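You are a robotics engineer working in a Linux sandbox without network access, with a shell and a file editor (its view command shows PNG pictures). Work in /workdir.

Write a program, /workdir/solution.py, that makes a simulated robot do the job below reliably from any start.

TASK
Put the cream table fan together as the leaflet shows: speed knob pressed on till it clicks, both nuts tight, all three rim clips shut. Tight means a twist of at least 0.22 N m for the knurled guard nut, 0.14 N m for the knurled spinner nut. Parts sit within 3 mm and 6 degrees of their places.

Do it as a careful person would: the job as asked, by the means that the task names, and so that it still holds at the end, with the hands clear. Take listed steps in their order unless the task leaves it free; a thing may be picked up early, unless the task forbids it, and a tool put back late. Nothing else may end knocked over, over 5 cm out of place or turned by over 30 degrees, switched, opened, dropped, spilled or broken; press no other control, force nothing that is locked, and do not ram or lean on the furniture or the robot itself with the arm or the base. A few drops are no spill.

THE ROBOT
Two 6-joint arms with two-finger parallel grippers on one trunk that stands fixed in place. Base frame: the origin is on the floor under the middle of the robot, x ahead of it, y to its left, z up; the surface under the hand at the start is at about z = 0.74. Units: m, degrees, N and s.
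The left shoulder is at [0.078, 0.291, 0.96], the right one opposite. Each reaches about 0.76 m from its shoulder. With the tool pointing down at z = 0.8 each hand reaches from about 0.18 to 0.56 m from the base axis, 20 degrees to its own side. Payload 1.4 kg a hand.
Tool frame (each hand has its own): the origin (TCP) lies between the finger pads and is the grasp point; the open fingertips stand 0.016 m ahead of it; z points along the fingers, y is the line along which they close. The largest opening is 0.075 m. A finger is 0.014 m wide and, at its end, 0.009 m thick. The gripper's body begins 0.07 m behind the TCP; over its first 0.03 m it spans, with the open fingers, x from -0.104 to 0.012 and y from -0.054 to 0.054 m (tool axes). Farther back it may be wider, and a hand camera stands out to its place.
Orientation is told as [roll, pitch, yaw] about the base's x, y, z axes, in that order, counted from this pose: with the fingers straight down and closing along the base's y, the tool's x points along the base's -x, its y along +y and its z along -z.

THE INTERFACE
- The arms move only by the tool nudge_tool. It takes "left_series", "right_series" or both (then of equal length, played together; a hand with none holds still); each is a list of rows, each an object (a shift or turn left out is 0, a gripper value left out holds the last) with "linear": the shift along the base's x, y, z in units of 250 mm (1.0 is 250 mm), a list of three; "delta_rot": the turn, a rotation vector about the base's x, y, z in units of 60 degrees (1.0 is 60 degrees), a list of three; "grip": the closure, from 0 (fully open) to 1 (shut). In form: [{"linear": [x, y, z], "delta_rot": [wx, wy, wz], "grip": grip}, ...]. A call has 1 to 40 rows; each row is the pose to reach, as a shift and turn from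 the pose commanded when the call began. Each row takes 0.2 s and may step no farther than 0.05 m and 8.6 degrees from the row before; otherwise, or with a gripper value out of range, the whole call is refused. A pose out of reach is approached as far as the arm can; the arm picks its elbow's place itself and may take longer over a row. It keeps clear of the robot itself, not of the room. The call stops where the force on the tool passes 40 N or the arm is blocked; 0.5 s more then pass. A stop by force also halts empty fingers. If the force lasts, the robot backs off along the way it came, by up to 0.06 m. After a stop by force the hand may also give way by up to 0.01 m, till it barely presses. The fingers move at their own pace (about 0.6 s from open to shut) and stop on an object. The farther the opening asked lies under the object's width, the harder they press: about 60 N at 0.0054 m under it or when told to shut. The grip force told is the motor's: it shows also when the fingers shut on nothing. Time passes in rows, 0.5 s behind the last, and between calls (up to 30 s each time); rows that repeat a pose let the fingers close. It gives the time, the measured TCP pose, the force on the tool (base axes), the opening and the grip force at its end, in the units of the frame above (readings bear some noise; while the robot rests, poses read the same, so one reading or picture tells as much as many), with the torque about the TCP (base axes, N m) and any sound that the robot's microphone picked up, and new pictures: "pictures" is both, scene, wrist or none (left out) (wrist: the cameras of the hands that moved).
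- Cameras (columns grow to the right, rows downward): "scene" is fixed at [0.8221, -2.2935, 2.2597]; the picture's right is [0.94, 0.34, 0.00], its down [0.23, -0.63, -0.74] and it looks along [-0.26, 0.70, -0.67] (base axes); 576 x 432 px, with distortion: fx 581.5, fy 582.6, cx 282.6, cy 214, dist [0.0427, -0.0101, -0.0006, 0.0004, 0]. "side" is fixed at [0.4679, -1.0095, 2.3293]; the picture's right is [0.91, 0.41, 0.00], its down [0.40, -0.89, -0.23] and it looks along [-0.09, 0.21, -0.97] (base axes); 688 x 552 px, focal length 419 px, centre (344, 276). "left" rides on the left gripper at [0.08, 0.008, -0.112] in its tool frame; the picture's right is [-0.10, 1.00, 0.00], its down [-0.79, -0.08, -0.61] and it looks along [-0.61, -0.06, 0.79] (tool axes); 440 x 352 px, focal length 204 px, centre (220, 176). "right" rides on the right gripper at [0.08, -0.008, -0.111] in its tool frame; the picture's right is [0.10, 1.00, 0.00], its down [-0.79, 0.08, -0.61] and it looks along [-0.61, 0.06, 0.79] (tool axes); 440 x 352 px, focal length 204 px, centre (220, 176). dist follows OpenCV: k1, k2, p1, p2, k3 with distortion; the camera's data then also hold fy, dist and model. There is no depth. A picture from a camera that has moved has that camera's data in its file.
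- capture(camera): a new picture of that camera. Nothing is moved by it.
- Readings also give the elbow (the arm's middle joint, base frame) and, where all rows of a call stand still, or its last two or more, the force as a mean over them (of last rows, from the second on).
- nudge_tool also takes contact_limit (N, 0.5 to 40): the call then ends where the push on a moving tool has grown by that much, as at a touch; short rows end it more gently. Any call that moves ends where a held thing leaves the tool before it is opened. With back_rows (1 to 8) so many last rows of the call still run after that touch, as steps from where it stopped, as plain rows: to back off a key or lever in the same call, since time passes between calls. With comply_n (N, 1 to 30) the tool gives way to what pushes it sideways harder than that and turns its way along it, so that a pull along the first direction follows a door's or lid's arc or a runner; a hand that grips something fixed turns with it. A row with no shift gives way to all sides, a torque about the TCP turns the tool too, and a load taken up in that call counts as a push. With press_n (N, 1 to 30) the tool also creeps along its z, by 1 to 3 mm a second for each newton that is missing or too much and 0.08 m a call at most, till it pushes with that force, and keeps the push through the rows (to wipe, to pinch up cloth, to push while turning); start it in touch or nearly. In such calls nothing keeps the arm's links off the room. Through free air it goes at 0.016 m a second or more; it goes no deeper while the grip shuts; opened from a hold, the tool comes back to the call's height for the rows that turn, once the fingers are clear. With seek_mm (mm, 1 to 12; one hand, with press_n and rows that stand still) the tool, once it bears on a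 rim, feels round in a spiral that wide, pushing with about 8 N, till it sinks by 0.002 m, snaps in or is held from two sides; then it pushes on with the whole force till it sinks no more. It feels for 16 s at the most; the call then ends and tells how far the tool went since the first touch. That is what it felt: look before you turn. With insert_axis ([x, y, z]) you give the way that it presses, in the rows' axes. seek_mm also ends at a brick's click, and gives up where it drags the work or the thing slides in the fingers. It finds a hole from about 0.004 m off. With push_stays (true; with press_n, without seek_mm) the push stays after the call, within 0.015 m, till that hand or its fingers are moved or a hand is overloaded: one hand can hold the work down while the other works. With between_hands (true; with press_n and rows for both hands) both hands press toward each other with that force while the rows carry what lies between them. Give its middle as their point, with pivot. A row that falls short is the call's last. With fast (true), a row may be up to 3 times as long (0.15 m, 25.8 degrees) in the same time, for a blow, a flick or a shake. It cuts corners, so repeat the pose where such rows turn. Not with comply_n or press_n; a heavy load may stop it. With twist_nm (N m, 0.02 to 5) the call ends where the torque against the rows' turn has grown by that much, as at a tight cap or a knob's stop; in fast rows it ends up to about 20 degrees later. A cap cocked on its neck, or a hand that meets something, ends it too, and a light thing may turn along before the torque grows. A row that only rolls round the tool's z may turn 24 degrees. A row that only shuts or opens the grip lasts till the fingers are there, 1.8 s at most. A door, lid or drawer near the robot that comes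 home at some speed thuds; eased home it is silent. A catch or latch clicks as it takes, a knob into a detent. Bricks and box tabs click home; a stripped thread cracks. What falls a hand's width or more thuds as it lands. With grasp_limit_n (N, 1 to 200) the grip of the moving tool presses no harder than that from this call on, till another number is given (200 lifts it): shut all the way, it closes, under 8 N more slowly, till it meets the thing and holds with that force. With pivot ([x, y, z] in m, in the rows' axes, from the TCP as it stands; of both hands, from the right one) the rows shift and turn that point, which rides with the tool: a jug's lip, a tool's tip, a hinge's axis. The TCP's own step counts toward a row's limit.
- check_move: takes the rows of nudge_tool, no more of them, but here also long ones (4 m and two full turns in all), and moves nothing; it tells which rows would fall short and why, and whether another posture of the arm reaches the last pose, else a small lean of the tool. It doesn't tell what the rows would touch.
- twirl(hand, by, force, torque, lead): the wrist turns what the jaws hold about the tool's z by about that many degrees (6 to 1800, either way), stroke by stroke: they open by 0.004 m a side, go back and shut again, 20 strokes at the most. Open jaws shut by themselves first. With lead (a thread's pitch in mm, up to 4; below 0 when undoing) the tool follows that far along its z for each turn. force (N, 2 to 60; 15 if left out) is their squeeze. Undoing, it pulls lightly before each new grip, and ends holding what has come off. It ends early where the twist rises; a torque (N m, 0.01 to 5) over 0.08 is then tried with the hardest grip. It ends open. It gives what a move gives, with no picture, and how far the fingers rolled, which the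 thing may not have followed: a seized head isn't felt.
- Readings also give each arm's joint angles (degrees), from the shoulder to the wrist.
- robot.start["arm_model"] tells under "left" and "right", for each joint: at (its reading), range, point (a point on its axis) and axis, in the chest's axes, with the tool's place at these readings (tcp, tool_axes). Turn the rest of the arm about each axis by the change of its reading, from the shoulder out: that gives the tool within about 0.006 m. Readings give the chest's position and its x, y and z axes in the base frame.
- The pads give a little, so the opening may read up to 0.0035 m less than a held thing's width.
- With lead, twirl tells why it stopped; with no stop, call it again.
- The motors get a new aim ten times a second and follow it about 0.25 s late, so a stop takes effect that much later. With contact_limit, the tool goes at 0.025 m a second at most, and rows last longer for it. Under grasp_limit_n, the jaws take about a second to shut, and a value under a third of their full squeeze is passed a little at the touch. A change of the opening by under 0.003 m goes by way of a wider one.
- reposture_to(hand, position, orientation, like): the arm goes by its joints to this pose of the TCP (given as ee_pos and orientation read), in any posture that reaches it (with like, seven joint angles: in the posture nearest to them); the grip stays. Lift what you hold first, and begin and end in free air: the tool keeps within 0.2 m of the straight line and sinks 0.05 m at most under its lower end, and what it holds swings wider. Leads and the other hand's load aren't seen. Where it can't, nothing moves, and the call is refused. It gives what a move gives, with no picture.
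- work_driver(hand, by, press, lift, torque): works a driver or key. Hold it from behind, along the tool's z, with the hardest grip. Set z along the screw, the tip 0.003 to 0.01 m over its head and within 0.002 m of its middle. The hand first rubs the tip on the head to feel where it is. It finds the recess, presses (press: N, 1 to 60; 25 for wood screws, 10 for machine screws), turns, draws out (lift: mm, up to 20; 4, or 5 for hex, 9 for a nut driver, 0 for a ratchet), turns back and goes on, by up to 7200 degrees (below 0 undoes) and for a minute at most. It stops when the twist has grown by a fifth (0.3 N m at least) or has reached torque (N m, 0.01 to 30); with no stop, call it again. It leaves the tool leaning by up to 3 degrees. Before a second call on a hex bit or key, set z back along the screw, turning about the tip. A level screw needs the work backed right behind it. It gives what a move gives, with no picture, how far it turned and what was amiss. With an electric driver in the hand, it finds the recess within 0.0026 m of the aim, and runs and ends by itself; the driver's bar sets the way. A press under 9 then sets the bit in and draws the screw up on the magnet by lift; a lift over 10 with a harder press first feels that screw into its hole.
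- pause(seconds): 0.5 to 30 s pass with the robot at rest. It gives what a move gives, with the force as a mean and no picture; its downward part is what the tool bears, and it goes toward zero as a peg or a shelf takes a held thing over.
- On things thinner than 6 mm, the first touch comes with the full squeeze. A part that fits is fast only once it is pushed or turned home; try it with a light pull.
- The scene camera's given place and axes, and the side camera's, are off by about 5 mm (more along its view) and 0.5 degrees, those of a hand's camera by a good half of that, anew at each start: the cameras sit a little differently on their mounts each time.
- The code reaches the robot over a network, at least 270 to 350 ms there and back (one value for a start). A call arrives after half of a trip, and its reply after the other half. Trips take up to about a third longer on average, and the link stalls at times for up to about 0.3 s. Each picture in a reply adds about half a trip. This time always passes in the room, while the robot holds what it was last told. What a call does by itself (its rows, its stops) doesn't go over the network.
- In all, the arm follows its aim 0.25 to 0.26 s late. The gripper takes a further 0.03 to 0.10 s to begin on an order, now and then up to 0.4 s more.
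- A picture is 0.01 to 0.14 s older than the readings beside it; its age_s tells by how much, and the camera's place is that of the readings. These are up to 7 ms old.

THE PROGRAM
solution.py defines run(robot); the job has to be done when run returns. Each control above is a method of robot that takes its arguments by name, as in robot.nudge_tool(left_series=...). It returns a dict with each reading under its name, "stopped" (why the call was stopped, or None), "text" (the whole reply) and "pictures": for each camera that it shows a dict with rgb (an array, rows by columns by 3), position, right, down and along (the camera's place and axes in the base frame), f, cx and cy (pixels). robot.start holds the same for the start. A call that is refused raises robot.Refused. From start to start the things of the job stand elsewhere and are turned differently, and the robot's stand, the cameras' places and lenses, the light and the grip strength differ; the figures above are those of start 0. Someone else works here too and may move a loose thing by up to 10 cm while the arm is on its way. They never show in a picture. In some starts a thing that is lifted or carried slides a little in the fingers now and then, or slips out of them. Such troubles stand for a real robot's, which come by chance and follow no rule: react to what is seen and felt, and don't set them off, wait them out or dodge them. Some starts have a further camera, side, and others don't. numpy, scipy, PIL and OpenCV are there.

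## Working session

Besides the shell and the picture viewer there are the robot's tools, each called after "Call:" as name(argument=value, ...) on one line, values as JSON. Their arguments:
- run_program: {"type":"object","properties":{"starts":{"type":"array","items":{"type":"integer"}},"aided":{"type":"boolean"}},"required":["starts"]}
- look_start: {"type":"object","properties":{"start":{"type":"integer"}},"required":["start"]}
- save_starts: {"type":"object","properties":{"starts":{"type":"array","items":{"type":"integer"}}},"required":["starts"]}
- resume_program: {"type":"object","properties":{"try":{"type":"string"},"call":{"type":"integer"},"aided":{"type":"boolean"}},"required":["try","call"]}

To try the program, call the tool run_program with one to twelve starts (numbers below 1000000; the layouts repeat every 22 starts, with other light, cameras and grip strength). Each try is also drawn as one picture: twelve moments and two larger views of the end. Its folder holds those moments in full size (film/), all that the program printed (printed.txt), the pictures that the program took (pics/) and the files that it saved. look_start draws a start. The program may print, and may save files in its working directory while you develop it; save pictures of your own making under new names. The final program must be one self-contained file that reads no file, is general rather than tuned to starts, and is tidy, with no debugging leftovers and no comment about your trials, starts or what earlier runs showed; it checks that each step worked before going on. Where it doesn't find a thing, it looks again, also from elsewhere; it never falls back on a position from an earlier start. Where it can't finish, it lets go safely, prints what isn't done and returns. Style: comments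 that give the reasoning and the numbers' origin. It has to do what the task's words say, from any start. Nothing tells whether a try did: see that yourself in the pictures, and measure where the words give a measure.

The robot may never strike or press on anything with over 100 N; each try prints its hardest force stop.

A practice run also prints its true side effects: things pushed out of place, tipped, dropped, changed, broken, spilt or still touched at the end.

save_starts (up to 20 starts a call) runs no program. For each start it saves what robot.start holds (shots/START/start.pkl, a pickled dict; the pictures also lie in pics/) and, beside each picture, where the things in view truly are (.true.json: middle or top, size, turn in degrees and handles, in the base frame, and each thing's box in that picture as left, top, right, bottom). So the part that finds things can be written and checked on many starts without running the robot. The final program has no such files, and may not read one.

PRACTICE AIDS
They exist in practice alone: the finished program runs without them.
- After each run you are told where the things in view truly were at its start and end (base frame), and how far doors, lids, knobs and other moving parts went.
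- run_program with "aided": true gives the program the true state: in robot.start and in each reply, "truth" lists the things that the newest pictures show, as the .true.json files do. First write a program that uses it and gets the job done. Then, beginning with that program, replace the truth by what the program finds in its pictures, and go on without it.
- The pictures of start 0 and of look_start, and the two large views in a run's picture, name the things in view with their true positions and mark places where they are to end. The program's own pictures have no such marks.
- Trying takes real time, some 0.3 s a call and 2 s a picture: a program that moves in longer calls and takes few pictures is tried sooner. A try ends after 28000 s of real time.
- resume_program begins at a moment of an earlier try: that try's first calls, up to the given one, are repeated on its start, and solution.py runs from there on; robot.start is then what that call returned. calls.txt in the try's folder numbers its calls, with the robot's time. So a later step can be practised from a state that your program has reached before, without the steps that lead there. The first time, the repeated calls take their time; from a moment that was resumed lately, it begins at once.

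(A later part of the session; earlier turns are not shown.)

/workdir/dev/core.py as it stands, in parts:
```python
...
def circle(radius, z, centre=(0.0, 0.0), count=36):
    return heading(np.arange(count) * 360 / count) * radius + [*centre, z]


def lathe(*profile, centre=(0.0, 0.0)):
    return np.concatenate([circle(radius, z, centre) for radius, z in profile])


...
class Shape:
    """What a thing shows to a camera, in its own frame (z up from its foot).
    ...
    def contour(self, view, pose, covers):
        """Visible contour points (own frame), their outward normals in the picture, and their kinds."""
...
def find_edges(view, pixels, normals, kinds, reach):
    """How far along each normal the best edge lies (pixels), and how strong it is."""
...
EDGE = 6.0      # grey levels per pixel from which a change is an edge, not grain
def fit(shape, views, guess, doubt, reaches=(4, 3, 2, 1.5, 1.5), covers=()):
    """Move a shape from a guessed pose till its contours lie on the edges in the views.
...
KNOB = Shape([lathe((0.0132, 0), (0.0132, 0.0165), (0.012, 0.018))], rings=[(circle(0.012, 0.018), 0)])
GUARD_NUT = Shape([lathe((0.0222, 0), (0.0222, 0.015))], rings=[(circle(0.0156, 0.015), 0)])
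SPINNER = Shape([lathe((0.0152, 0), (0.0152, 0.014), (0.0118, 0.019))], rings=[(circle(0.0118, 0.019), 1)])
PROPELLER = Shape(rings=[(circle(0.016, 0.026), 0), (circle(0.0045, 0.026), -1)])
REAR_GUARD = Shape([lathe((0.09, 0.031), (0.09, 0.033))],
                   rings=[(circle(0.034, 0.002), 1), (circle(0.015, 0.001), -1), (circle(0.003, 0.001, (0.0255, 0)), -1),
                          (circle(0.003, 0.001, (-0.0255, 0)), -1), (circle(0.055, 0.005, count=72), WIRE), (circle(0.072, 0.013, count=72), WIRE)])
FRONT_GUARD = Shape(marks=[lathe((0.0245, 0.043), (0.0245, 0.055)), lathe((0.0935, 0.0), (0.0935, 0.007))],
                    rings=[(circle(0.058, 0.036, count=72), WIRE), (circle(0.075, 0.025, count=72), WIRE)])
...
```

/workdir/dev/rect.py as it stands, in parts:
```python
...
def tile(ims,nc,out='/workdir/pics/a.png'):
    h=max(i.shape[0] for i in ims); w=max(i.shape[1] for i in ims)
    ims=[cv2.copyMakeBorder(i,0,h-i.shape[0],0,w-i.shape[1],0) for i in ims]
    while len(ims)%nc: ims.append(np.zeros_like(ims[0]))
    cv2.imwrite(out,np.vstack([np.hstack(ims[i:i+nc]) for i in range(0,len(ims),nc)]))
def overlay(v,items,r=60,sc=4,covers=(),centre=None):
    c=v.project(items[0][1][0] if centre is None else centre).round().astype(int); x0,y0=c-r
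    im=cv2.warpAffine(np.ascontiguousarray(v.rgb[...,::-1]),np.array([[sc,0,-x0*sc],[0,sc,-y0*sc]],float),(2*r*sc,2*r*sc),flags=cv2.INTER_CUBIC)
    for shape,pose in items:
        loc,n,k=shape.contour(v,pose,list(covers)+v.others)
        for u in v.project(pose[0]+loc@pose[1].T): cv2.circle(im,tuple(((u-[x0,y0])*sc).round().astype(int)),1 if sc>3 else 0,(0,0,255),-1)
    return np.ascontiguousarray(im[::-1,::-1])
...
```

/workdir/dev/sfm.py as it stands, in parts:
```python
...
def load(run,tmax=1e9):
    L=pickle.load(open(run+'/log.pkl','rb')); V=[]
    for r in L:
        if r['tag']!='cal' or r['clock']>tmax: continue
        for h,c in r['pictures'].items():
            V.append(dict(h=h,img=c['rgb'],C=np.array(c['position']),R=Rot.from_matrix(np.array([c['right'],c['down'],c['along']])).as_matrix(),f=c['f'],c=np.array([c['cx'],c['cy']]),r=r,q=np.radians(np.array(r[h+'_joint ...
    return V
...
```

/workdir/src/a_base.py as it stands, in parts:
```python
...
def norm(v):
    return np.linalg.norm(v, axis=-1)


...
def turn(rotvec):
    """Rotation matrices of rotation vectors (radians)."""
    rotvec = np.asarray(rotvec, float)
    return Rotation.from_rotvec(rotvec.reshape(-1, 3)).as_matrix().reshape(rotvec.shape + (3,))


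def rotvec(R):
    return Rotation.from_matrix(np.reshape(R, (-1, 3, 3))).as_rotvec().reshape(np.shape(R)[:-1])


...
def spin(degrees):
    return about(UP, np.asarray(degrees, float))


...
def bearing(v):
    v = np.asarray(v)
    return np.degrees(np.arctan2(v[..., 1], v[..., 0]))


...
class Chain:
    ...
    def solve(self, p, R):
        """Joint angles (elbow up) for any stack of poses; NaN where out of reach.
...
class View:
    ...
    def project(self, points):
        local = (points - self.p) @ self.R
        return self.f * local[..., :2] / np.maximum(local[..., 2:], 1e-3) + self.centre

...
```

```bash
cd /workdir && cat dev/harness.py dev/survey.py dev/rect.py dev/mk.py dev/mont.py dev/crop.py solution.py
```

```text
import pickle, numpy as np, time
np.set_printoptions(linewidth=200,suppress=True,precision=4)
class Rec:
    "wraps the robot and keeps every reply"
    def __init__(s,robot,start=None):
        s.r=robot; s.Refused=robot.Refused; s.start=dict(robot.start); s.log=[]; s.truth={}
        if 'arm_model' not in s.start: s.start['arm_model']=pickle.load(open(f'/workdir/shots/{start or 0}/start.pkl','rb'))['arm_model']
        s.keep('start',{},s.start)
    def keep(s,name,kw,r):
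        s.log.append((name,kw,dict(r)))
        t=r.get('truth') or []
        if isinstance(t,dict): t=t.get('things',[])
        for x in t: s.truth[x['name']]=x
    def __getattr__(s,name):
        def f(**kw):
            r=getattr(s.r,name)(**kw); s.keep(name,kw,r); return r
        return f
    def save(s): pickle.dump(s.log,open('log.pkl','wb'))
def extra(r):
    "the lines of a reply that are not plain readings"
    return ' | '.join(l for l in r['text'].split('\n') if not l.startswith(('left_','right_','chest','clock','left joints','right joints')))
from core import *
# azimuth and distance from the shoulder, height, lean's azimuth offset, lean, roll
SURVEY=[(25,0.24,1.01,0,3,0),(40,0.27,1.02,0,6,70),(12,0.27,1.02,0,6,-70),(8,0.35,1.02,0,15,0),(8,0.42,1.03,10,28,55),
        (28,0.46,1.03,-10,30,-50),(35,0.39,1.03,0,20,0),(38,0.36,1.03,40,25,0),(25,0.37,1.03,-45,25,0),(25,0.27,1.03,0,35,0),
        (22,0.48,1.04,0,40,0),(18,0.33,1.03,30,22,-80),(25,0.31,1.03,-30,22,80)]
def survey_pose(arm,row):
    az,dist,z,off,lean,roll=row; sg=-1 if arm.name=='left' else 1
    p=arm.shoulder+dist*heading(sg*az); p[2]=z
    return p,tool(sg*(az+off),lean,sg*roll)
def joint_go(b,arm,p,R,**kw):
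    q=arm.solve(p,R); return b.follow(arm,np.linspace(arm.joints(),q,30)[1:],**kw)
def park(b,arm):
    sg=1 if arm.name=='left' else -1
    joint_go(b,arm,np.array([0.26,0.38*sg,1.0]),tool(15*sg,8))
def survey(b):
    V=[]
    park(b,b.right)
    for arm in b.arms:
        for row in SURVEY:
            joint_go(b,arm,*survey_pose(arm,row)); V.append(b.look(arm))
        park(b,arm)
    return V
if __name__=='__main__':
    import pickle
    s=pickle.load(open('/workdir/shots/1/start.pkl','rb'))
    for h in HANDS:
        a=Arm(s,h); q0=a.home
        for row in SURVEY:
            q=a.solve(*survey_pose(a,row)); c,r=arm_balls(a,np.linspace(q0,q,20),0.075); q0=q
            print(np.degrees(q).round(),a.margin(q).round(),(c[...,2]-r)[:,:-6].min().round(3))
import sys,pickle; sys.path.insert(0,'/workdir/dev')
from core import *
np.set_printoptions(linewidth=200,suppress=True,precision=4)
def rect(v,o,ex,ey,xr,yr,res,grid=0.01,gamma=1):
    ys,xs=np.meshgrid(np.arange(yr[1],yr[0],-res),np.arange(xr[0],xr[1],res),indexing='ij')
    uv=v.project(o+xs[...,None]*ex+ys[...,None]*ey).astype('f4'); im=cv2.remap(np.ascontiguousarray(v.rgb[...,::-1]),uv[...,0],uv[...,1],cv2.INTER_CUBIC)
    im=np.clip(255*(im/255)**gamma,0,255).astype('u1')
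    for x in np.arange(np.ceil(xr[0]/grid)*grid,xr[1],grid):
        for y in np.arange(np.ceil(yr[0]/grid)*grid,yr[1],grid):
            cv2.circle(im,(int(round((x-xr[0])/res)),int(round((yr[1]-y)/res))),1,(0,0,255) if abs(x)>1e-6 else (0,255,0),-1)
    for y in np.arange(np.ceil(yr[0]/grid)*grid,yr[1],grid*2): cv2.putText(im,'%d'%round(y*1000),(0,int((yr[1]-y)/res)+4),0,0.35,(255,0,255),1)
    return im
def side(v,c,xr,yr,res,**k):
    d=unit((np.r_[c[:2],0]-v.p)*[1,1,0]); return rect(v,np.r_[c[:2],0],np.cross(d,UP),UP,xr,yr,res,**k)
def top(v,c,z,r,res,yaw=0,**k): return rect(v,np.r_[c[:2],z],heading(yaw),heading(yaw+90),(-r,r),(-r,r),res,**k)
def tile(ims,nc,out='/workdir/pics/a.png'):
    h=max(i.shape[0] for i in ims); w=max(i.shape[1] for i in ims)
    ims=[cv2.copyMakeBorder(i,0,h-i.shape[0],0,w-i.shape[1],0) for i in ims]
    while len(ims)%nc: ims.append(np.zeros_like(ims[0]))
    cv2.imwrite(out,np.vstack([np.hstack(ims[i:i+nc]) for i in range(0,len(ims),nc)]))
def overlay(v,items,r=60,sc=4,covers=(),centre=None):
    c=v.project(items[0][1][0] if centre is None else centre).round().astype(int); x0,y0=c-r
    im=cv2.warpAffine(np.ascontiguousarray(v.rgb[...,::-1]),np.array([[sc,0,-x0*sc],[0,sc,-y0*sc]],float),(2*r*sc,2*r*sc),flags=cv2.INTER_CUBIC)
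    for shape,pose in items:
        loc,n,k=shape.contour(v,pose,list(covers)+v.others)
        for u in v.project(pose[0]+loc@pose[1].T): cv2.circle(im,tuple(((u-[x0,y0])*sc).round().astype(int)),1 if sc>3 else 0,(0,0,255),-1)
    return np.ascontiguousarray(im[::-1,::-1])
def replay(run,upto=None,arms=None):
    "arms and views (with .k = index in the log) of a run"
    L=pickle.load(open(f'/workdir/runs/{run}/log.pkl','rb'))
    arms=arms or [Arm(L[0][2],h) for h in HANDS]; V=[]
    for k,(name,kw,r) in enumerate(L[:upto]):
        if 'clock' in r:
            for a in arms: a.note(r)
        if k:
          for i,a in enumerate(arms):
            if a.name in r.get('pictures',{}): V.append(View(a,r['pictures'][a.name],arms[1-i])); V[-1].k=k
    return L,arms,V
def truth(L):
    T={}
    for n,k,r in L:
        for x in r.get('truth') or []: T[x['name']]=x
    return T
import glob
def source(): return ''.join(open(f).read() for f in sorted(glob.glob('/workdir/src/*.py')))
if __name__=='__main__': open('/workdir/dev/core.py','w').write(source())
import sys,cv2,numpy as np,glob
out=sys.argv[1]; sc=float(sys.argv[2]); nc=int(sys.argv[3]); fs=sys.argv[4:]
rot=out.endswith('r.png')
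ims=[]
for f in fs:
    im=cv2.imread(f)
    if rot: im=im[::-1,::-1]
    im=cv2.resize(im,None,fx=sc,fy=sc,interpolation=cv2.INTER_CUBIC)
    cv2.putText(im,f.split('/')[-1][:-4],(3,14),0,0.5,(0,255,255),1); ims.append(im)
h=max(i.shape[0] for i in ims); w=max(i.shape[1] for i in ims)
ims=[cv2.copyMakeBorder(i,0,h-i.shape[0],0,w-i.shape[1],0) for i in ims]
while len(ims)%nc: ims.append(np.zeros_like(ims[0]))
cv2.imwrite(out,np.vstack([np.hstack(ims[i:i+nc]) for i in range(0,len(ims),nc)]))
import sys,cv2,numpy as np
# crop.py out scale ncols x0,y0,x1,y1 files...   (pictures are turned upright)
out=sys.argv[1]; sc=float(sys.argv[2]); nc=int(sys.argv[3]); x0,y0,x1,y1=map(int,sys.argv[4].split(',')); fs=sys.argv[5:]
ims=[]
for f in fs:
    im=cv2.imread(f)[y0:y1,x0:x1][::-1,::-1]
    im=cv2.resize(im,None,fx=sc,fy=sc,interpolation=cv2.INTER_CUBIC)
    cv2.putText(im,f.split('/')[-1][:-4],(3,14),0,0.5,(0,255,255),1); ims.append(im)
while len(ims)%nc: ims.append(np.zeros_like(ims[0]))
cv2.imwrite(out,np.vstack([np.hstack(ims[i:i+nc]) for i in range(0,len(ims),nc)]))
import sys
sys.path.insert(0,'/workdir/dev')
from core import *
from harness import *
from survey import *
def view_pose(arm,v0,target,dist,R,uv=(220,100)):
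    c=v0.read_tool[1].T@(v0.read[0]-v0.read_tool[0]); A=v0.read_tool[1].T@v0.read[1]
    d=unit(A@np.r_[(np.array(uv)-v0.centre)/v0.f,1])
    return np.array(target)-R@(c+d*dist)
def run(robot):
    robot=Rec(robot); b=Body(robot)
    V=survey(b); calibrate(b.arms,V,1)
    for a in b.arms: print(np.degrees(a.errors[:6]),a.errors[6:9]*1000,np.degrees(a.errors[9:]))
    T=robot.truth; C=lambda n:np.array(T[n]['centre'])
    yaw=T['cream table fan']['yaw']; ax=C('cream table fan')+0.03*heading(yaw+90); stem=ax-0.09*heading(yaw+90)
    at=lambda p,z:np.r_[p[:2],z]
    obs=[bench,cylinder(ax,0.045,0.7,0.9),cylinder(ax,0.06,0.7,0.85),cylinder(ax,0.015,0.7,0.945),cylinder(C('rear guard'),0.09,0.7,0.775),cylinder(C('front guard'),0.09,0.7,0.8),cylinder(stem,0.04,0.7,0.785),box(np.array([0,0,0.88]),[0.16,0.45,0.03])]
    L,R_=b.arms
    S=[(R_,at(ax,.92),.17,20,22,0),(R_,at(ax,.92),.17,50,40,0),(R_,at(ax,.92),.16,0,62,0),(R_,at(ax,.92),.16,40,62,0),(R_,at(ax,.85),.25,30,55,0),(R_,at(stem,.78),.17,20,35,0),(R_,at(stem,.78),.17,40,42,0),(R_,at(stem,.77),.22,30,15,0),(R_,at(ax,.8),.28,60,20,0),
       (R_,C('rear guard'),.2,10,15,0),(R_,C('rear guard'),.22,-10,45,0),(R_,C('rear guard'),.24,25,30,0),(R_,C('blue propeller'),.2,15,40,0),(R_,C('blue propeller'),.2,30,40,0),
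       (L,at(ax,.92),.17,-40,35,0),(L,at(ax,.92),.16,-30,62,0),(L,at(ax,.85),.25,-40,55,0),(L,at(ax,.8),.26,-40,20,0),(L,C('front guard'),.22,-45,0,0),(L,C('front guard'),.22,-70,35,0),(L,C('front guard'),.2,-90,45,0),(L,C('back rim clip'),.16,-70,40,0),
       (L,'speed knob',.16,-20,10,0),(L,'speed knob',.16,-30,40,0),(L,'knurled guard nut',.16,-20,15,0),(L,'knurled guard nut',.16,-20,40,0),(L,'knurled spinner nut',.16,-10,10,0),(L,'knurled spinner nut',.16,-30,40,0)]
    for i,(arm,t,d,az,lean,roll) in enumerate(S):
        if isinstance(t,str): t=C(t)
        if i and S[i-1][0] is not arm: b.line(R_,np.array([0.45,-0.28,1.0]),tool(0,30)); park(b,R_)
        R=tool(az,lean,roll); v0=[v for v in V if v.arm is arm][0]
        for dd in np.arange(d,d+0.1,0.01):
            p=view_pose(arm,v0,t,dd,R); q=arm.solve(p,R)
            if arm.margin(q)>5 and clearance(obs,*arm_balls(arm,q,OPEN))>0.012: break
        else: print(i,'no pose'); continue
        q0=arm.joints(); rng=np.random.default_rng(0); best=None
        for k in range(300):
            via=(q0+q)/2+rng.normal(size=6)*0.5*min(k/60,1)
            path=np.r_[np.linspace(q0,via,25),np.linspace(via,q,25)]
            if arm.margin(path).min()>3 and clearance(obs,*arm_balls(arm,path,OPEN)).min()>0.01: best=path; break
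        if best is None: print(i,'no path'); continue
        r=b.follow(arm,best[1:]); v=b.look(arm); v.tag=i; V.append(v)
        print(i,round(dd,2),((arm.pose()[0]-p)*1000).round(1),r['stopped'])
    P=calibrate(b.arms,V,0)
    for a in b.arms: print(np.degrees(a.errors[:6]),a.errors[6:9]*1000,np.degrees(a.errors[9:]))
    pickle.dump((V,P,T),open('views.pkl','wb'))
    robot.save()
```

Call:
look_start(start=1)

```text
clock: 0.0
left_ee_pos: [0.2948, 0.1565, 1.0126]
left_orientation: [-0.1, 0.0, 0.0]
left_wrist_force: [0.2, -0.1, -0.2]
left_torque: [-0.01, -0.01, 0.0]
left_grip_width: 0.0751
left_grasp_force: 0.0
left_joint angles: [27.1, 9.4, 0.0, 86.9, 83.6, 89.9, 27.1]
left_elbow: [0.1172, 0.2728, 1.2206]
right_ee_pos: [0.255, -0.0966, 1.0126]
right_orientation: [0.3, 0.1, 0.1]
right_wrist_force: [-0.8, 0.6, 0.3]
right_torque: [0.0, 0.0, -0.01]
right_grip_width: 0.0751
right_grasp_force: 0.1
right_joint angles: [40.3, 9.4, 0.0, 87.0, 83.5, 89.7, 40.2]
right_elbow: [0.1092, -0.261, 1.222]
chest position: [0.0, 0.0001, 0.9598]
chest axes: [[1.0, 0.0, 0.0], [0.0, 1.0, 0.0], [0.0, 0.0, 1.0]]
pictures: runs/007_start1/pics/000_scene.png, runs/007_start1/pics/000_right.png, runs/007_start1/pics/000_left.png, runs/007_start1/pics/000_side.png
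```

```bash
cd /workdir && ls shots/1 shots/1/pics; python3 -c "
import json
for x in json.load(open('shots/1/pics/000_scene.true.json')): print(x)
" | cut -c1-400; ls /tmp/ba.pkl; ls runs/006_start1/pics | head -60
```

```text
shots/1:
pics
start.pkl

shots/1/pics:
000_left.json
000_left.png
000_left.true.json
000_right.json
000_right.png
000_right.true.json
000_scene.json
000_scene.png
000_scene.true.json
000_side.json
000_side.png
000_side.true.json
time_s
things
/tmp/ba.pkl
000_left.json
000_left.png
000_right.json
000_right.png
000_scene.json
000_scene.png
000_side.json
000_side.png
003_left.json
003_left.png
006_left.json
006_left.png
009_left.json
009_left.png
011_left.json
011_left.png
014_left.json
014_left.png
016_left.json
016_left.png
019_left.json
019_left.png
021_left.json
021_left.png
024_left.json
024_left.png
026_left.json
026_left.png
029_left.json
029_left.png
031_left.json
031_left.png
034_left.json
034_left.png
038_right.json
038_right.png
040_right.json
040_right.png
043_right.json
043_right.png
045_right.json
045_right.png
048_right.json
048_right.png
050_right.json
050_right.png
053_right.json
053_right.png
055_right.json
055_right.png
058_right.json
058_right.png
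060_right.json
060_right.png
063_right.json
063_right.png
065_right.json
065_right.png
068_right.json
068_right.png
```

View /workdir/runs/007_start1/pics/000_side.png

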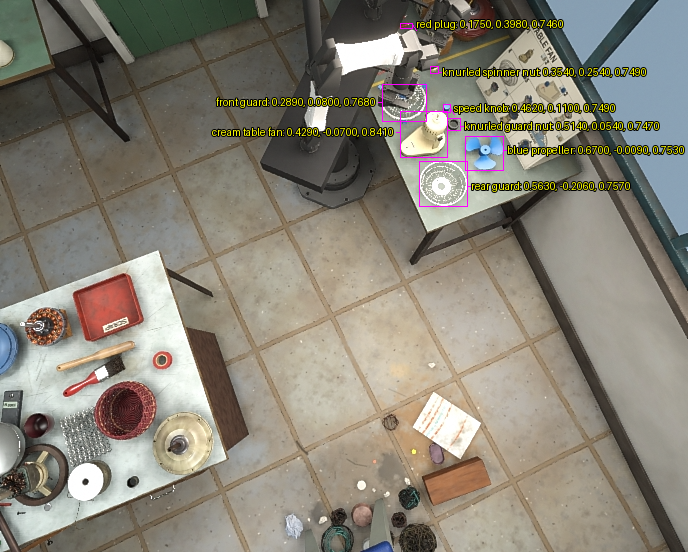

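```bash
cd /workdir && python3 -c "
import json
for x in json.load(open('shots/1/pics/000_side.true.json'))['things']: print(x)
" | cut -c1-400; python3 dev/mont.py pics/a_r.png 1 3 $(ls runs/006_start1/pics/*.png | tail -26 | head -12)
```

```text
{'name': 'cream table fan', 'centre': [0.429, -0.07, 0.841], 'size': [0.124, 0.184, 0.203], 'yaw': -42.0, 'tilt': 0, 'foot_top_z': [0.74, 0.943], 'box': [400, 111, 447, 157]}
{'name': 'rear guard', 'centre': [0.563, -0.206, 0.757], 'size': [0.18, 0.18, 0.034], 'yaw': -38.0, 'tilt': 0, 'foot_top_z': [0.74, 0.774], 'box': [419, 161, 467, 206]}
{'name': 'blue propeller', 'centre': [0.67, -0.009, 0.753], 'size': [0.144, 0.145, 0.026], 'yaw': 39.0, 'tilt': 0, 'foot_top_z': [0.74, 0.766], 'box': [465, 136, 503, 170]}
{'name': 'front guard', 'centre': [0.289, 0.08, 0.768], 'size': [0.187, 0.187, 0.056], 'yaw': -35.0, 'tilt': 0, 'foot_top_z': [0.74, 0.796], 'box': [382, 84, 426, 121]}
{'name': 'speed knob', 'centre': [0.462, 0.11, 0.749], 'size': [0.027, 0.027, 0.018], 'yaw': 54.0, 'tilt': 0, 'foot_top_z': [0.74, 0.758], 'box': [443, 104, 450, 112]}
{'name': 'knurled guard nut', 'centre': [0.514, 0.054, 0.747], 'size': [0.045, 0.045, 0.015], 'yaw': 136.0, 'tilt': 0, 'foot_top_z': [0.74, 0.755], 'box': [447, 118, 460, 130]}
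{'name': 'knurled spinner nut', 'centre': [0.354, 0.254, 0.749], 'size': [0.031, 0.031, 0.019], 'yaw': -148.0, 'tilt': 0, 'foot_top_z': [0.74, 0.759], 'box': [430, 66, 438, 73]}
{'name': 'back rim clip', 'centre': [0.349, 0.164, 0.748], 'moves': 'turns', 'axis': [0.81, -0.58, 0.0], 'pivot': [0.344, 0.158, 0.746], 'now': 110.0, 'shut_open': [0.0, 110.0]}
{'name': 'right rim clip', 'centre': [0.332, -0.014, 0.748], 'moves': 'turns', 'axis': [-0.91, -0.42, 0.0], 'pivot': [0.329, -0.006, 0.746], 'now': 110.0, 'shut_open': [0.0, 110.0]}
{'name': 'left rim clip', 'centre': [0.186, 0.09, 0.748], 'moves': 'turns', 'axis': [0.1, 1.0, 0.0], 'pivot': [0.194, 0.089, 0.746], 'now': 110.0, 'shut_open': [0.0, 110.0]}
{'name': 'red plug', 'centre': [0.288, 0.285, 0.746], 'size': [0.012, 0.012, 0.053], 'yaw': -45.0, 'tilt': 90, 'foot_top_z': [0.74, 0.752]}
{'name': 'red test lead', 'centre': [0.181, 0.207, 0.742], 'corners': [[0.241, 0.295, 0.746], [0.108, 0.155, 0.742], [0.129, 0.132, 0.742], [0.269, 0.267, 0.746]], 'top_z': 0.746}
{'name': 'red plug', 'centre': [0.26, 0.314, 0.746], 'size': [0.012, 0.012, 0.053], 'yaw': -45.0, 'tilt': 90, 'foot_top_z': [0.74, 0.752]}
{'name': 'yellow plug', 'centre': [0.232, 0.342, 0.746], 'size': [0.012, 0.012, 0.053], 'yaw': -45.0, 'tilt': 90, 'foot_top_z': [0.74, 0.752]}
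{'name': 'yellow test lead', 'centre': [0.124, 0.263, 0.742], 'corners': [[0.185, 0.351, 0.746], [0.048, 0.206, 0.742], [0.068, 0.189, 0.742], [0.213, 0.323, 0.746]], 'top_z': 0.746}
{'name': 'red plug', 'centre': [0.175, 0.398, 0.746], 'size': [0.012, 0.012, 0.053], 'yaw': -45.0, 'tilt': 90, 'foot_top_z': [0.74, 0.752], 'box': [400, 23, 412, 28]}
```

View /workdir/pics/a_r.png

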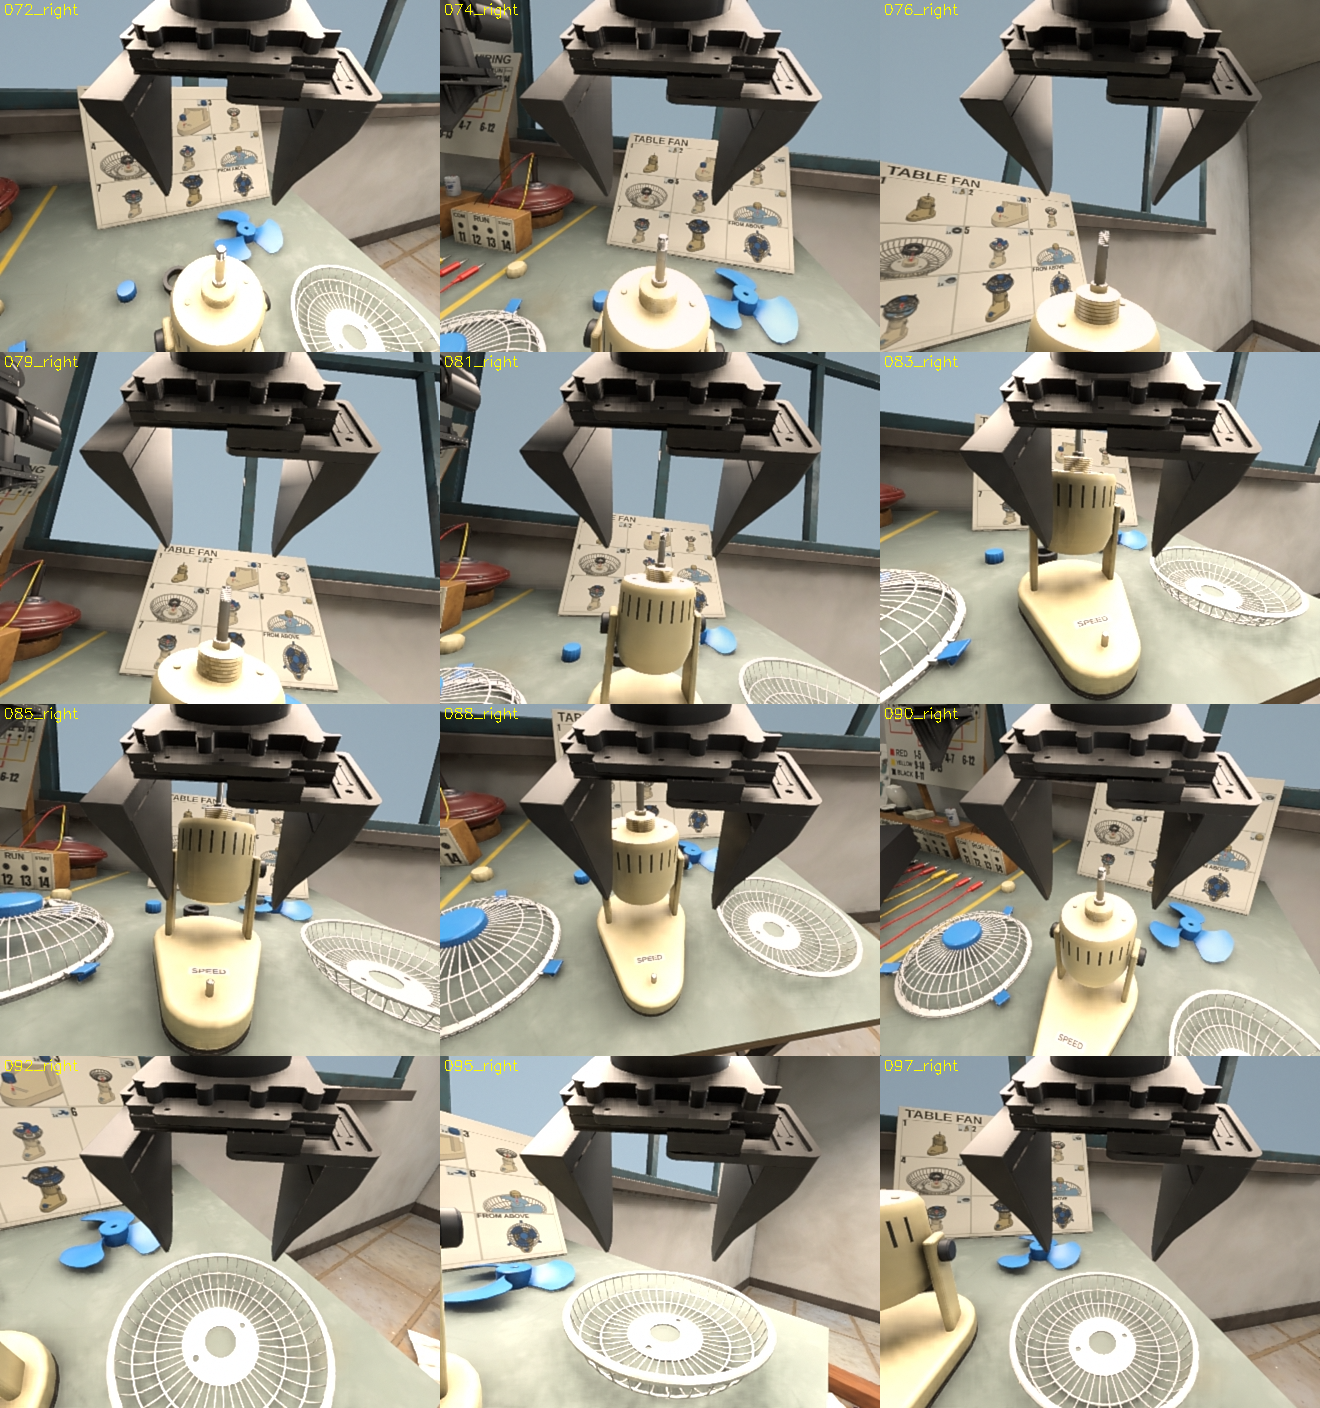

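```bash
cd /workdir && cat > dev/meas.py <<'EOF'
from rect import *
def lsfit(make,x0,sig,views,pose0,doubt,reaches=(3,2,2,1.5,1.5,1.5),covers=(),verbose=True):
    "fit dimensions x of make(x) and pose together (numeric slopes by nearest contour point)"
    x=np.array(x0,float); p,R=pose0
    prior=1/np.maximum(np.r_[doubt[:3],np.radians(doubt[3:]),sig],1e-7)**2
    for reach in reaches:
        Js,offs,sts=[],[],[]
        sh=make(x); shs=[make(x+0.0002*np.eye(len(x))[i]) for i in range(len(x))]
        for v in views:
            items=lambda s:[(a,0) for a in s.solids+s.marks]+s.rings
            loc,n,k=sh.contour(v,(p,R),list(covers)+v.others)
            if len(loc)<6: continue
            lever=loc@R.T; px=v.project(p+lever)
            off,st=find_edges(v,px,n,k,reach)
            seen=(p+lever-v.p)@v.R
            bs=np.c_[n,-(n*seen[:,:2]).sum(1)/seen[:,2]]*(v.f/seen[:,2:])@v.R.T
            # displacement of a contour point: that of the model points, weighted by nearness
            P0=np.concatenate([a for a,_ in items(sh)])
            own=np.concatenate([np.full(len(a),i) for i,(a,_) in enumerate(items(sh))])
            d=norm(loc[:,None]-P0[None]); idx=np.argsort(d,1)[:,:1]
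            cols=[]
            for s in shs:
                D=(np.concatenate([a for a,_ in items(s)])-P0)/0.0002
                cols.append(((D[idx].mean(1)@R.T)*bs).sum(1))
            Js.append(np.c_[bs,np.cross(lever,bs),np.array(cols).T]); offs.append(off); sts.append(st)
        J,off,st=map(np.concatenate,(Js,offs,sts))
        away=np.r_[p-pose0[0],rotvec(R@pose0[1].T),x-x0]; step=np.zeros(J.shape[1])
        for tol in np.geomspace(reach,reach/4,4):
            w=np.clip(st/(2*EDGE),0,1)**2/(1+((off-J@step)/tol)**2)**2
            N=J.T@(J*w[:,None])+np.diag(prior); step=np.linalg.solve(N,J.T@(w*off)-prior*away)
        p,R,x=p+step[:3],turn(step[3:6])@R,x+step[6:]
    good=(np.abs(off-J@step)<0.8)&(st>EDGE)
    if verbose:
        print('p',p,'yaw',bearing(R[:,0]).round(1),'tilt',np.degrees(np.arccos(R[2,2])).round(2),'support',good.mean().round(2),good.sum())
        print(' x',(x*1000).round(1)); print(' sd',(np.sqrt(np.diag(np.linalg.inv(N)))[6:]*1000).round(1))
    return x,(p,R)
EOF
cat > /tmp/t1.py <<'EOF'
import sys; sys.path.insert(0,'/workdir/dev')
from meas import *
V,arms,T=pickle.load(open('/tmp/ba.pkl','rb'))
for n in ['speed knob','knurled guard nut','knurled spinner nut','front guard','rear guard','blue propeller','cream table fan']: print(n,T[n]['centre'],T[n]['yaw'])
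F={}
for n,s in [('speed knob',KNOB),('knurled guard nut',GUARD_NUT),('knurled spinner nut',SPINNER),('front guard',FRONT_GUARD),('rear guard',REAR_GUARD),('blue propeller',PROPELLER)]:
    c=np.array(T[n]['centre']); g=spin(-1.0)@np.r_[c[:2],0]+[0,0,0.7445]
    f=fit(s,V,(g,spin(T[n]['yaw']-1)),np.r_[.01,.01,.005,0,0,3],reaches=(6,4,3,2,1.5,1.5)); F[n]=f.pose
    print(n,f.p,f.support,f.count)
pickle.dump(F,open('/tmp/F.pkl','wb'))
c=F['rear guard'][0]
vs=sorted(V,key=lambda v:norm(v.p-c))[:12]
print([V.index(v) for v in vs])
tile([overlay(V[i],[(REAR_GUARD,F['rear guard'])],r=125,sc=2) for i in (35,36,37)]+[overlay(V[i],[],r=125,sc=2,centre=c) for i in (35,36,37)],3)
EOF
python3 /tmp/t1.py
```

```text
speed knob [0.462, 0.11, 0.749] 54.0
knurled guard nut [0.514, 0.054, 0.747] 136.0
knurled spinner nut [0.354, 0.254, 0.749] -148.0
front guard [0.289, 0.08, 0.768] -35.0
rear guard [0.563, -0.206, 0.757] -38.0
blue propeller [0.67, -0.009, 0.753] 39.0
cream table fan [0.429, -0.07, 0.841] -42.0
speed knob [0.46   0.1036 0.7445] 0.7585890975721484 1656
knurled guard nut [0.5104 0.0461 0.7443] 0.551827242524917 1661
knurled spinner nut [0.3544 0.2503 0.7447] 0.7699386503067485 1004
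front guard [0.2862 0.0777 0.7468] 0.5714454138174959 4847
rear guard [ 0.5532 -0.2141  0.7451] 0.4144998257232485 5946
blue propeller [ 0.6578 -0.0233  0.742 ] 0.35591958302308263 478
[38, 36, 35, 37, 32, 29, 31, 27, 34, 33, 30, 28]
```

View /workdir/pics/a.png

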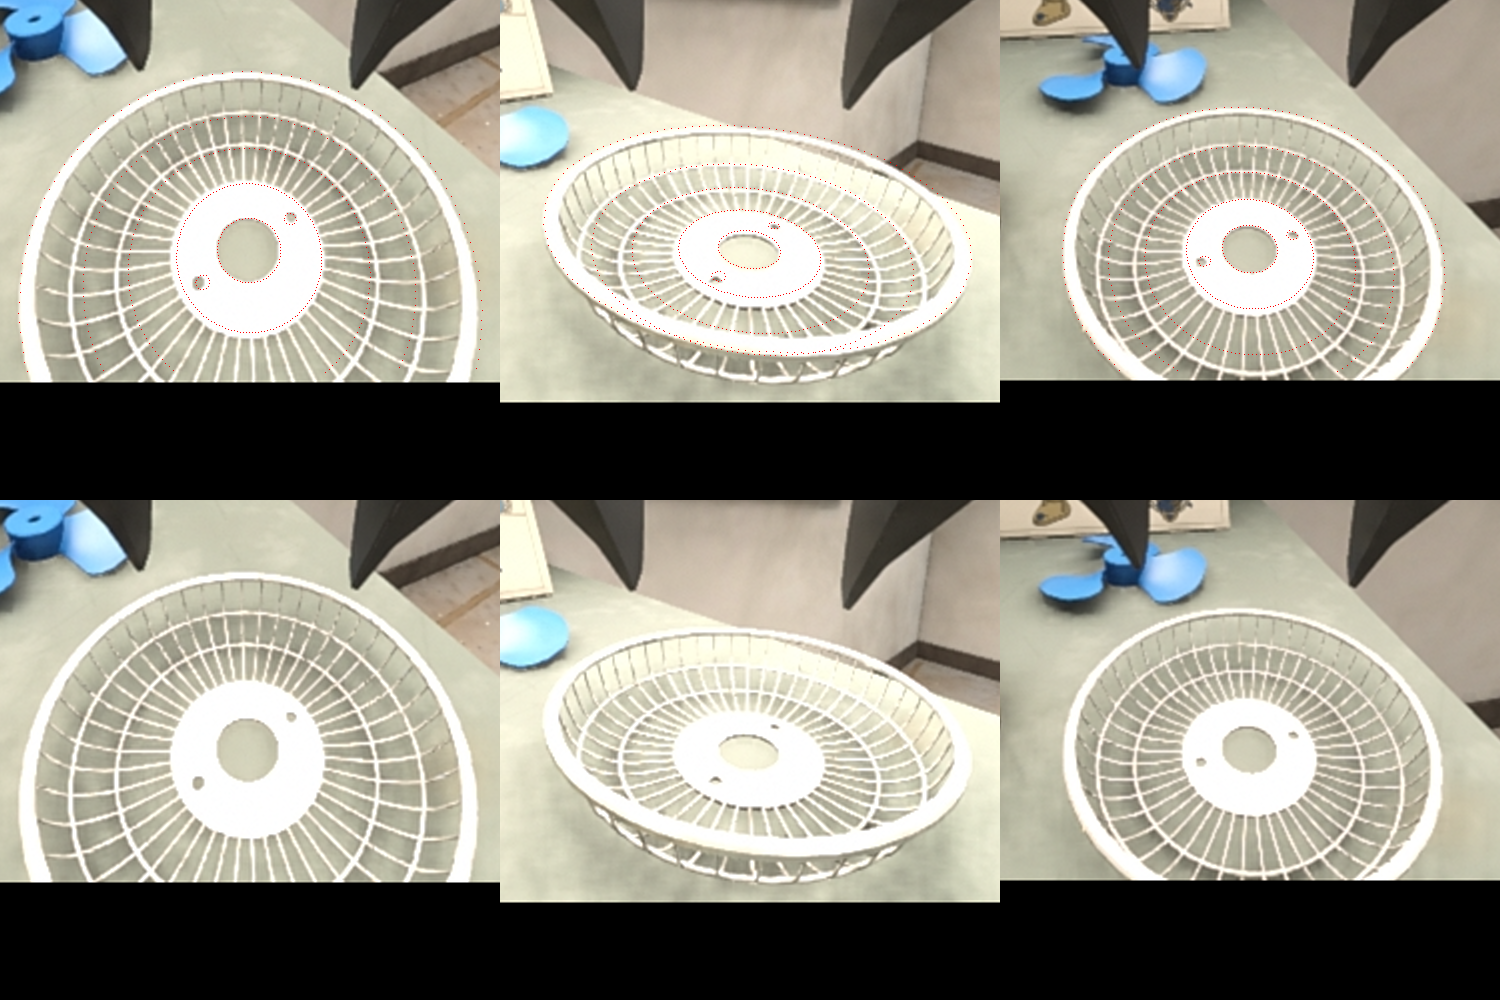

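```bash
cd /workdir && cat > /tmp/t2.py <<'EOF'
import sys; sys.path.insert(0,'/workdir/dev')
from meas import *
V,arms,T=pickle.load(open('/tmp/ba.pkl','rb')); F=pickle.load(open('/tmp/F.pkl','rb'))
Z=0.7445
def near(c,n=14): return sorted(V,key=lambda v:norm(v.p-c))[:n]
fixz=lambda P:(np.r_[P[0][:2],Z],P[1])
def rear(x): return Shape([lathe((x[0],x[1]),(x[0],x[2]))],rings=[(circle(x[3],x[4]),1),(circle(x[5],x[6]),-1),(circle(x[7],x[6],(x[8],0)),-1),(circle(x[7],x[6],(-x[8],0)),-1),(circle(x[9],x[10],count=72),WIRE),(circle(x[11],x[12],count=72),WIRE),(circle(x[13],x[14],count=72),-1)])
x,P=lsfit(rear,np.array([.089,.031,.033,.0355,.002,.0148,.002,.003,.0265,.059,.005,.078,.011,.083,.033]),np.full(15,.003),near(F['rear guard'][0]),fixz(F['rear guard']),np.r_[.003,.003,0,0,0,3],reaches=(4,3,3,2,2,1.5,1.5,1.5))
ims=[overlay(V[i],[(rear(x),P)],r=125,sc=2) for i in (35,36,37)]
def front(x): return Shape(marks=[lathe((x[0],x[1]),(x[0],x[2]),(x[3],x[4])),lathe((x[5],x[6]),(x[5],x[7]))],rings=[(circle(x[8],x[9],count=72),WIRE),(circle(x[10],x[11],count=72),WIRE)])
x,P=lsfit(front,np.array([.0245,.045,.054,.023,.056,.0935,.001,.008,.058,.038,.075,.027]),np.full(12,.003),near(F['front guard'][0]),fixz(F['front guard']),np.r_[.003,.003,0,0,0,0],reaches=(4,3,3,2,2,1.5,1.5,1.5))
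ims+=[overlay(V[i],[(front(x),P)],r=125,sc=2,centre=P[0]+[0,0,.02]) for i in (44,45,46)]
tile(ims,3)
EOF
python3 /tmp/t2.py
```

```text
p [ 0.5533 -0.2136  0.7445] yaw -39.7 tilt nan support 0.79 3647
 x [89.9 31.  32.4 36.4  1.  14.7  1.1  2.4 27.  59.9  1.9 76.8 11.1 84.7 31.5]
 sd [0.1 0.2 0.2 0.1 0.1 0.1 0.2 0.2 0.3 0.1 0.1 0.1 0.1 0.1 0.1]
p [0.2859 0.0775 0.7445] yaw -33.6 tilt 0.0 support 0.57 1283
 x [24.7 44.1 54.8 23.8 56.6 92.7  0.7  6.1 57.9 39.2 77.  28.2]
 sd [0.1 0.2 0.6 1.1 0.3 0.2 0.2 0.3 0.1 0.1 0.1 0.1]/workdir/dev/meas.py:34: RuntimeWarning: invalid value encountered in arccos
  print('p',p,'yaw',bearing(R[:,0]).round(1),'tilt',np.degrees(np.arccos(R[2,2])).round(2),'support',good.mean().round(2),good.sum())
```

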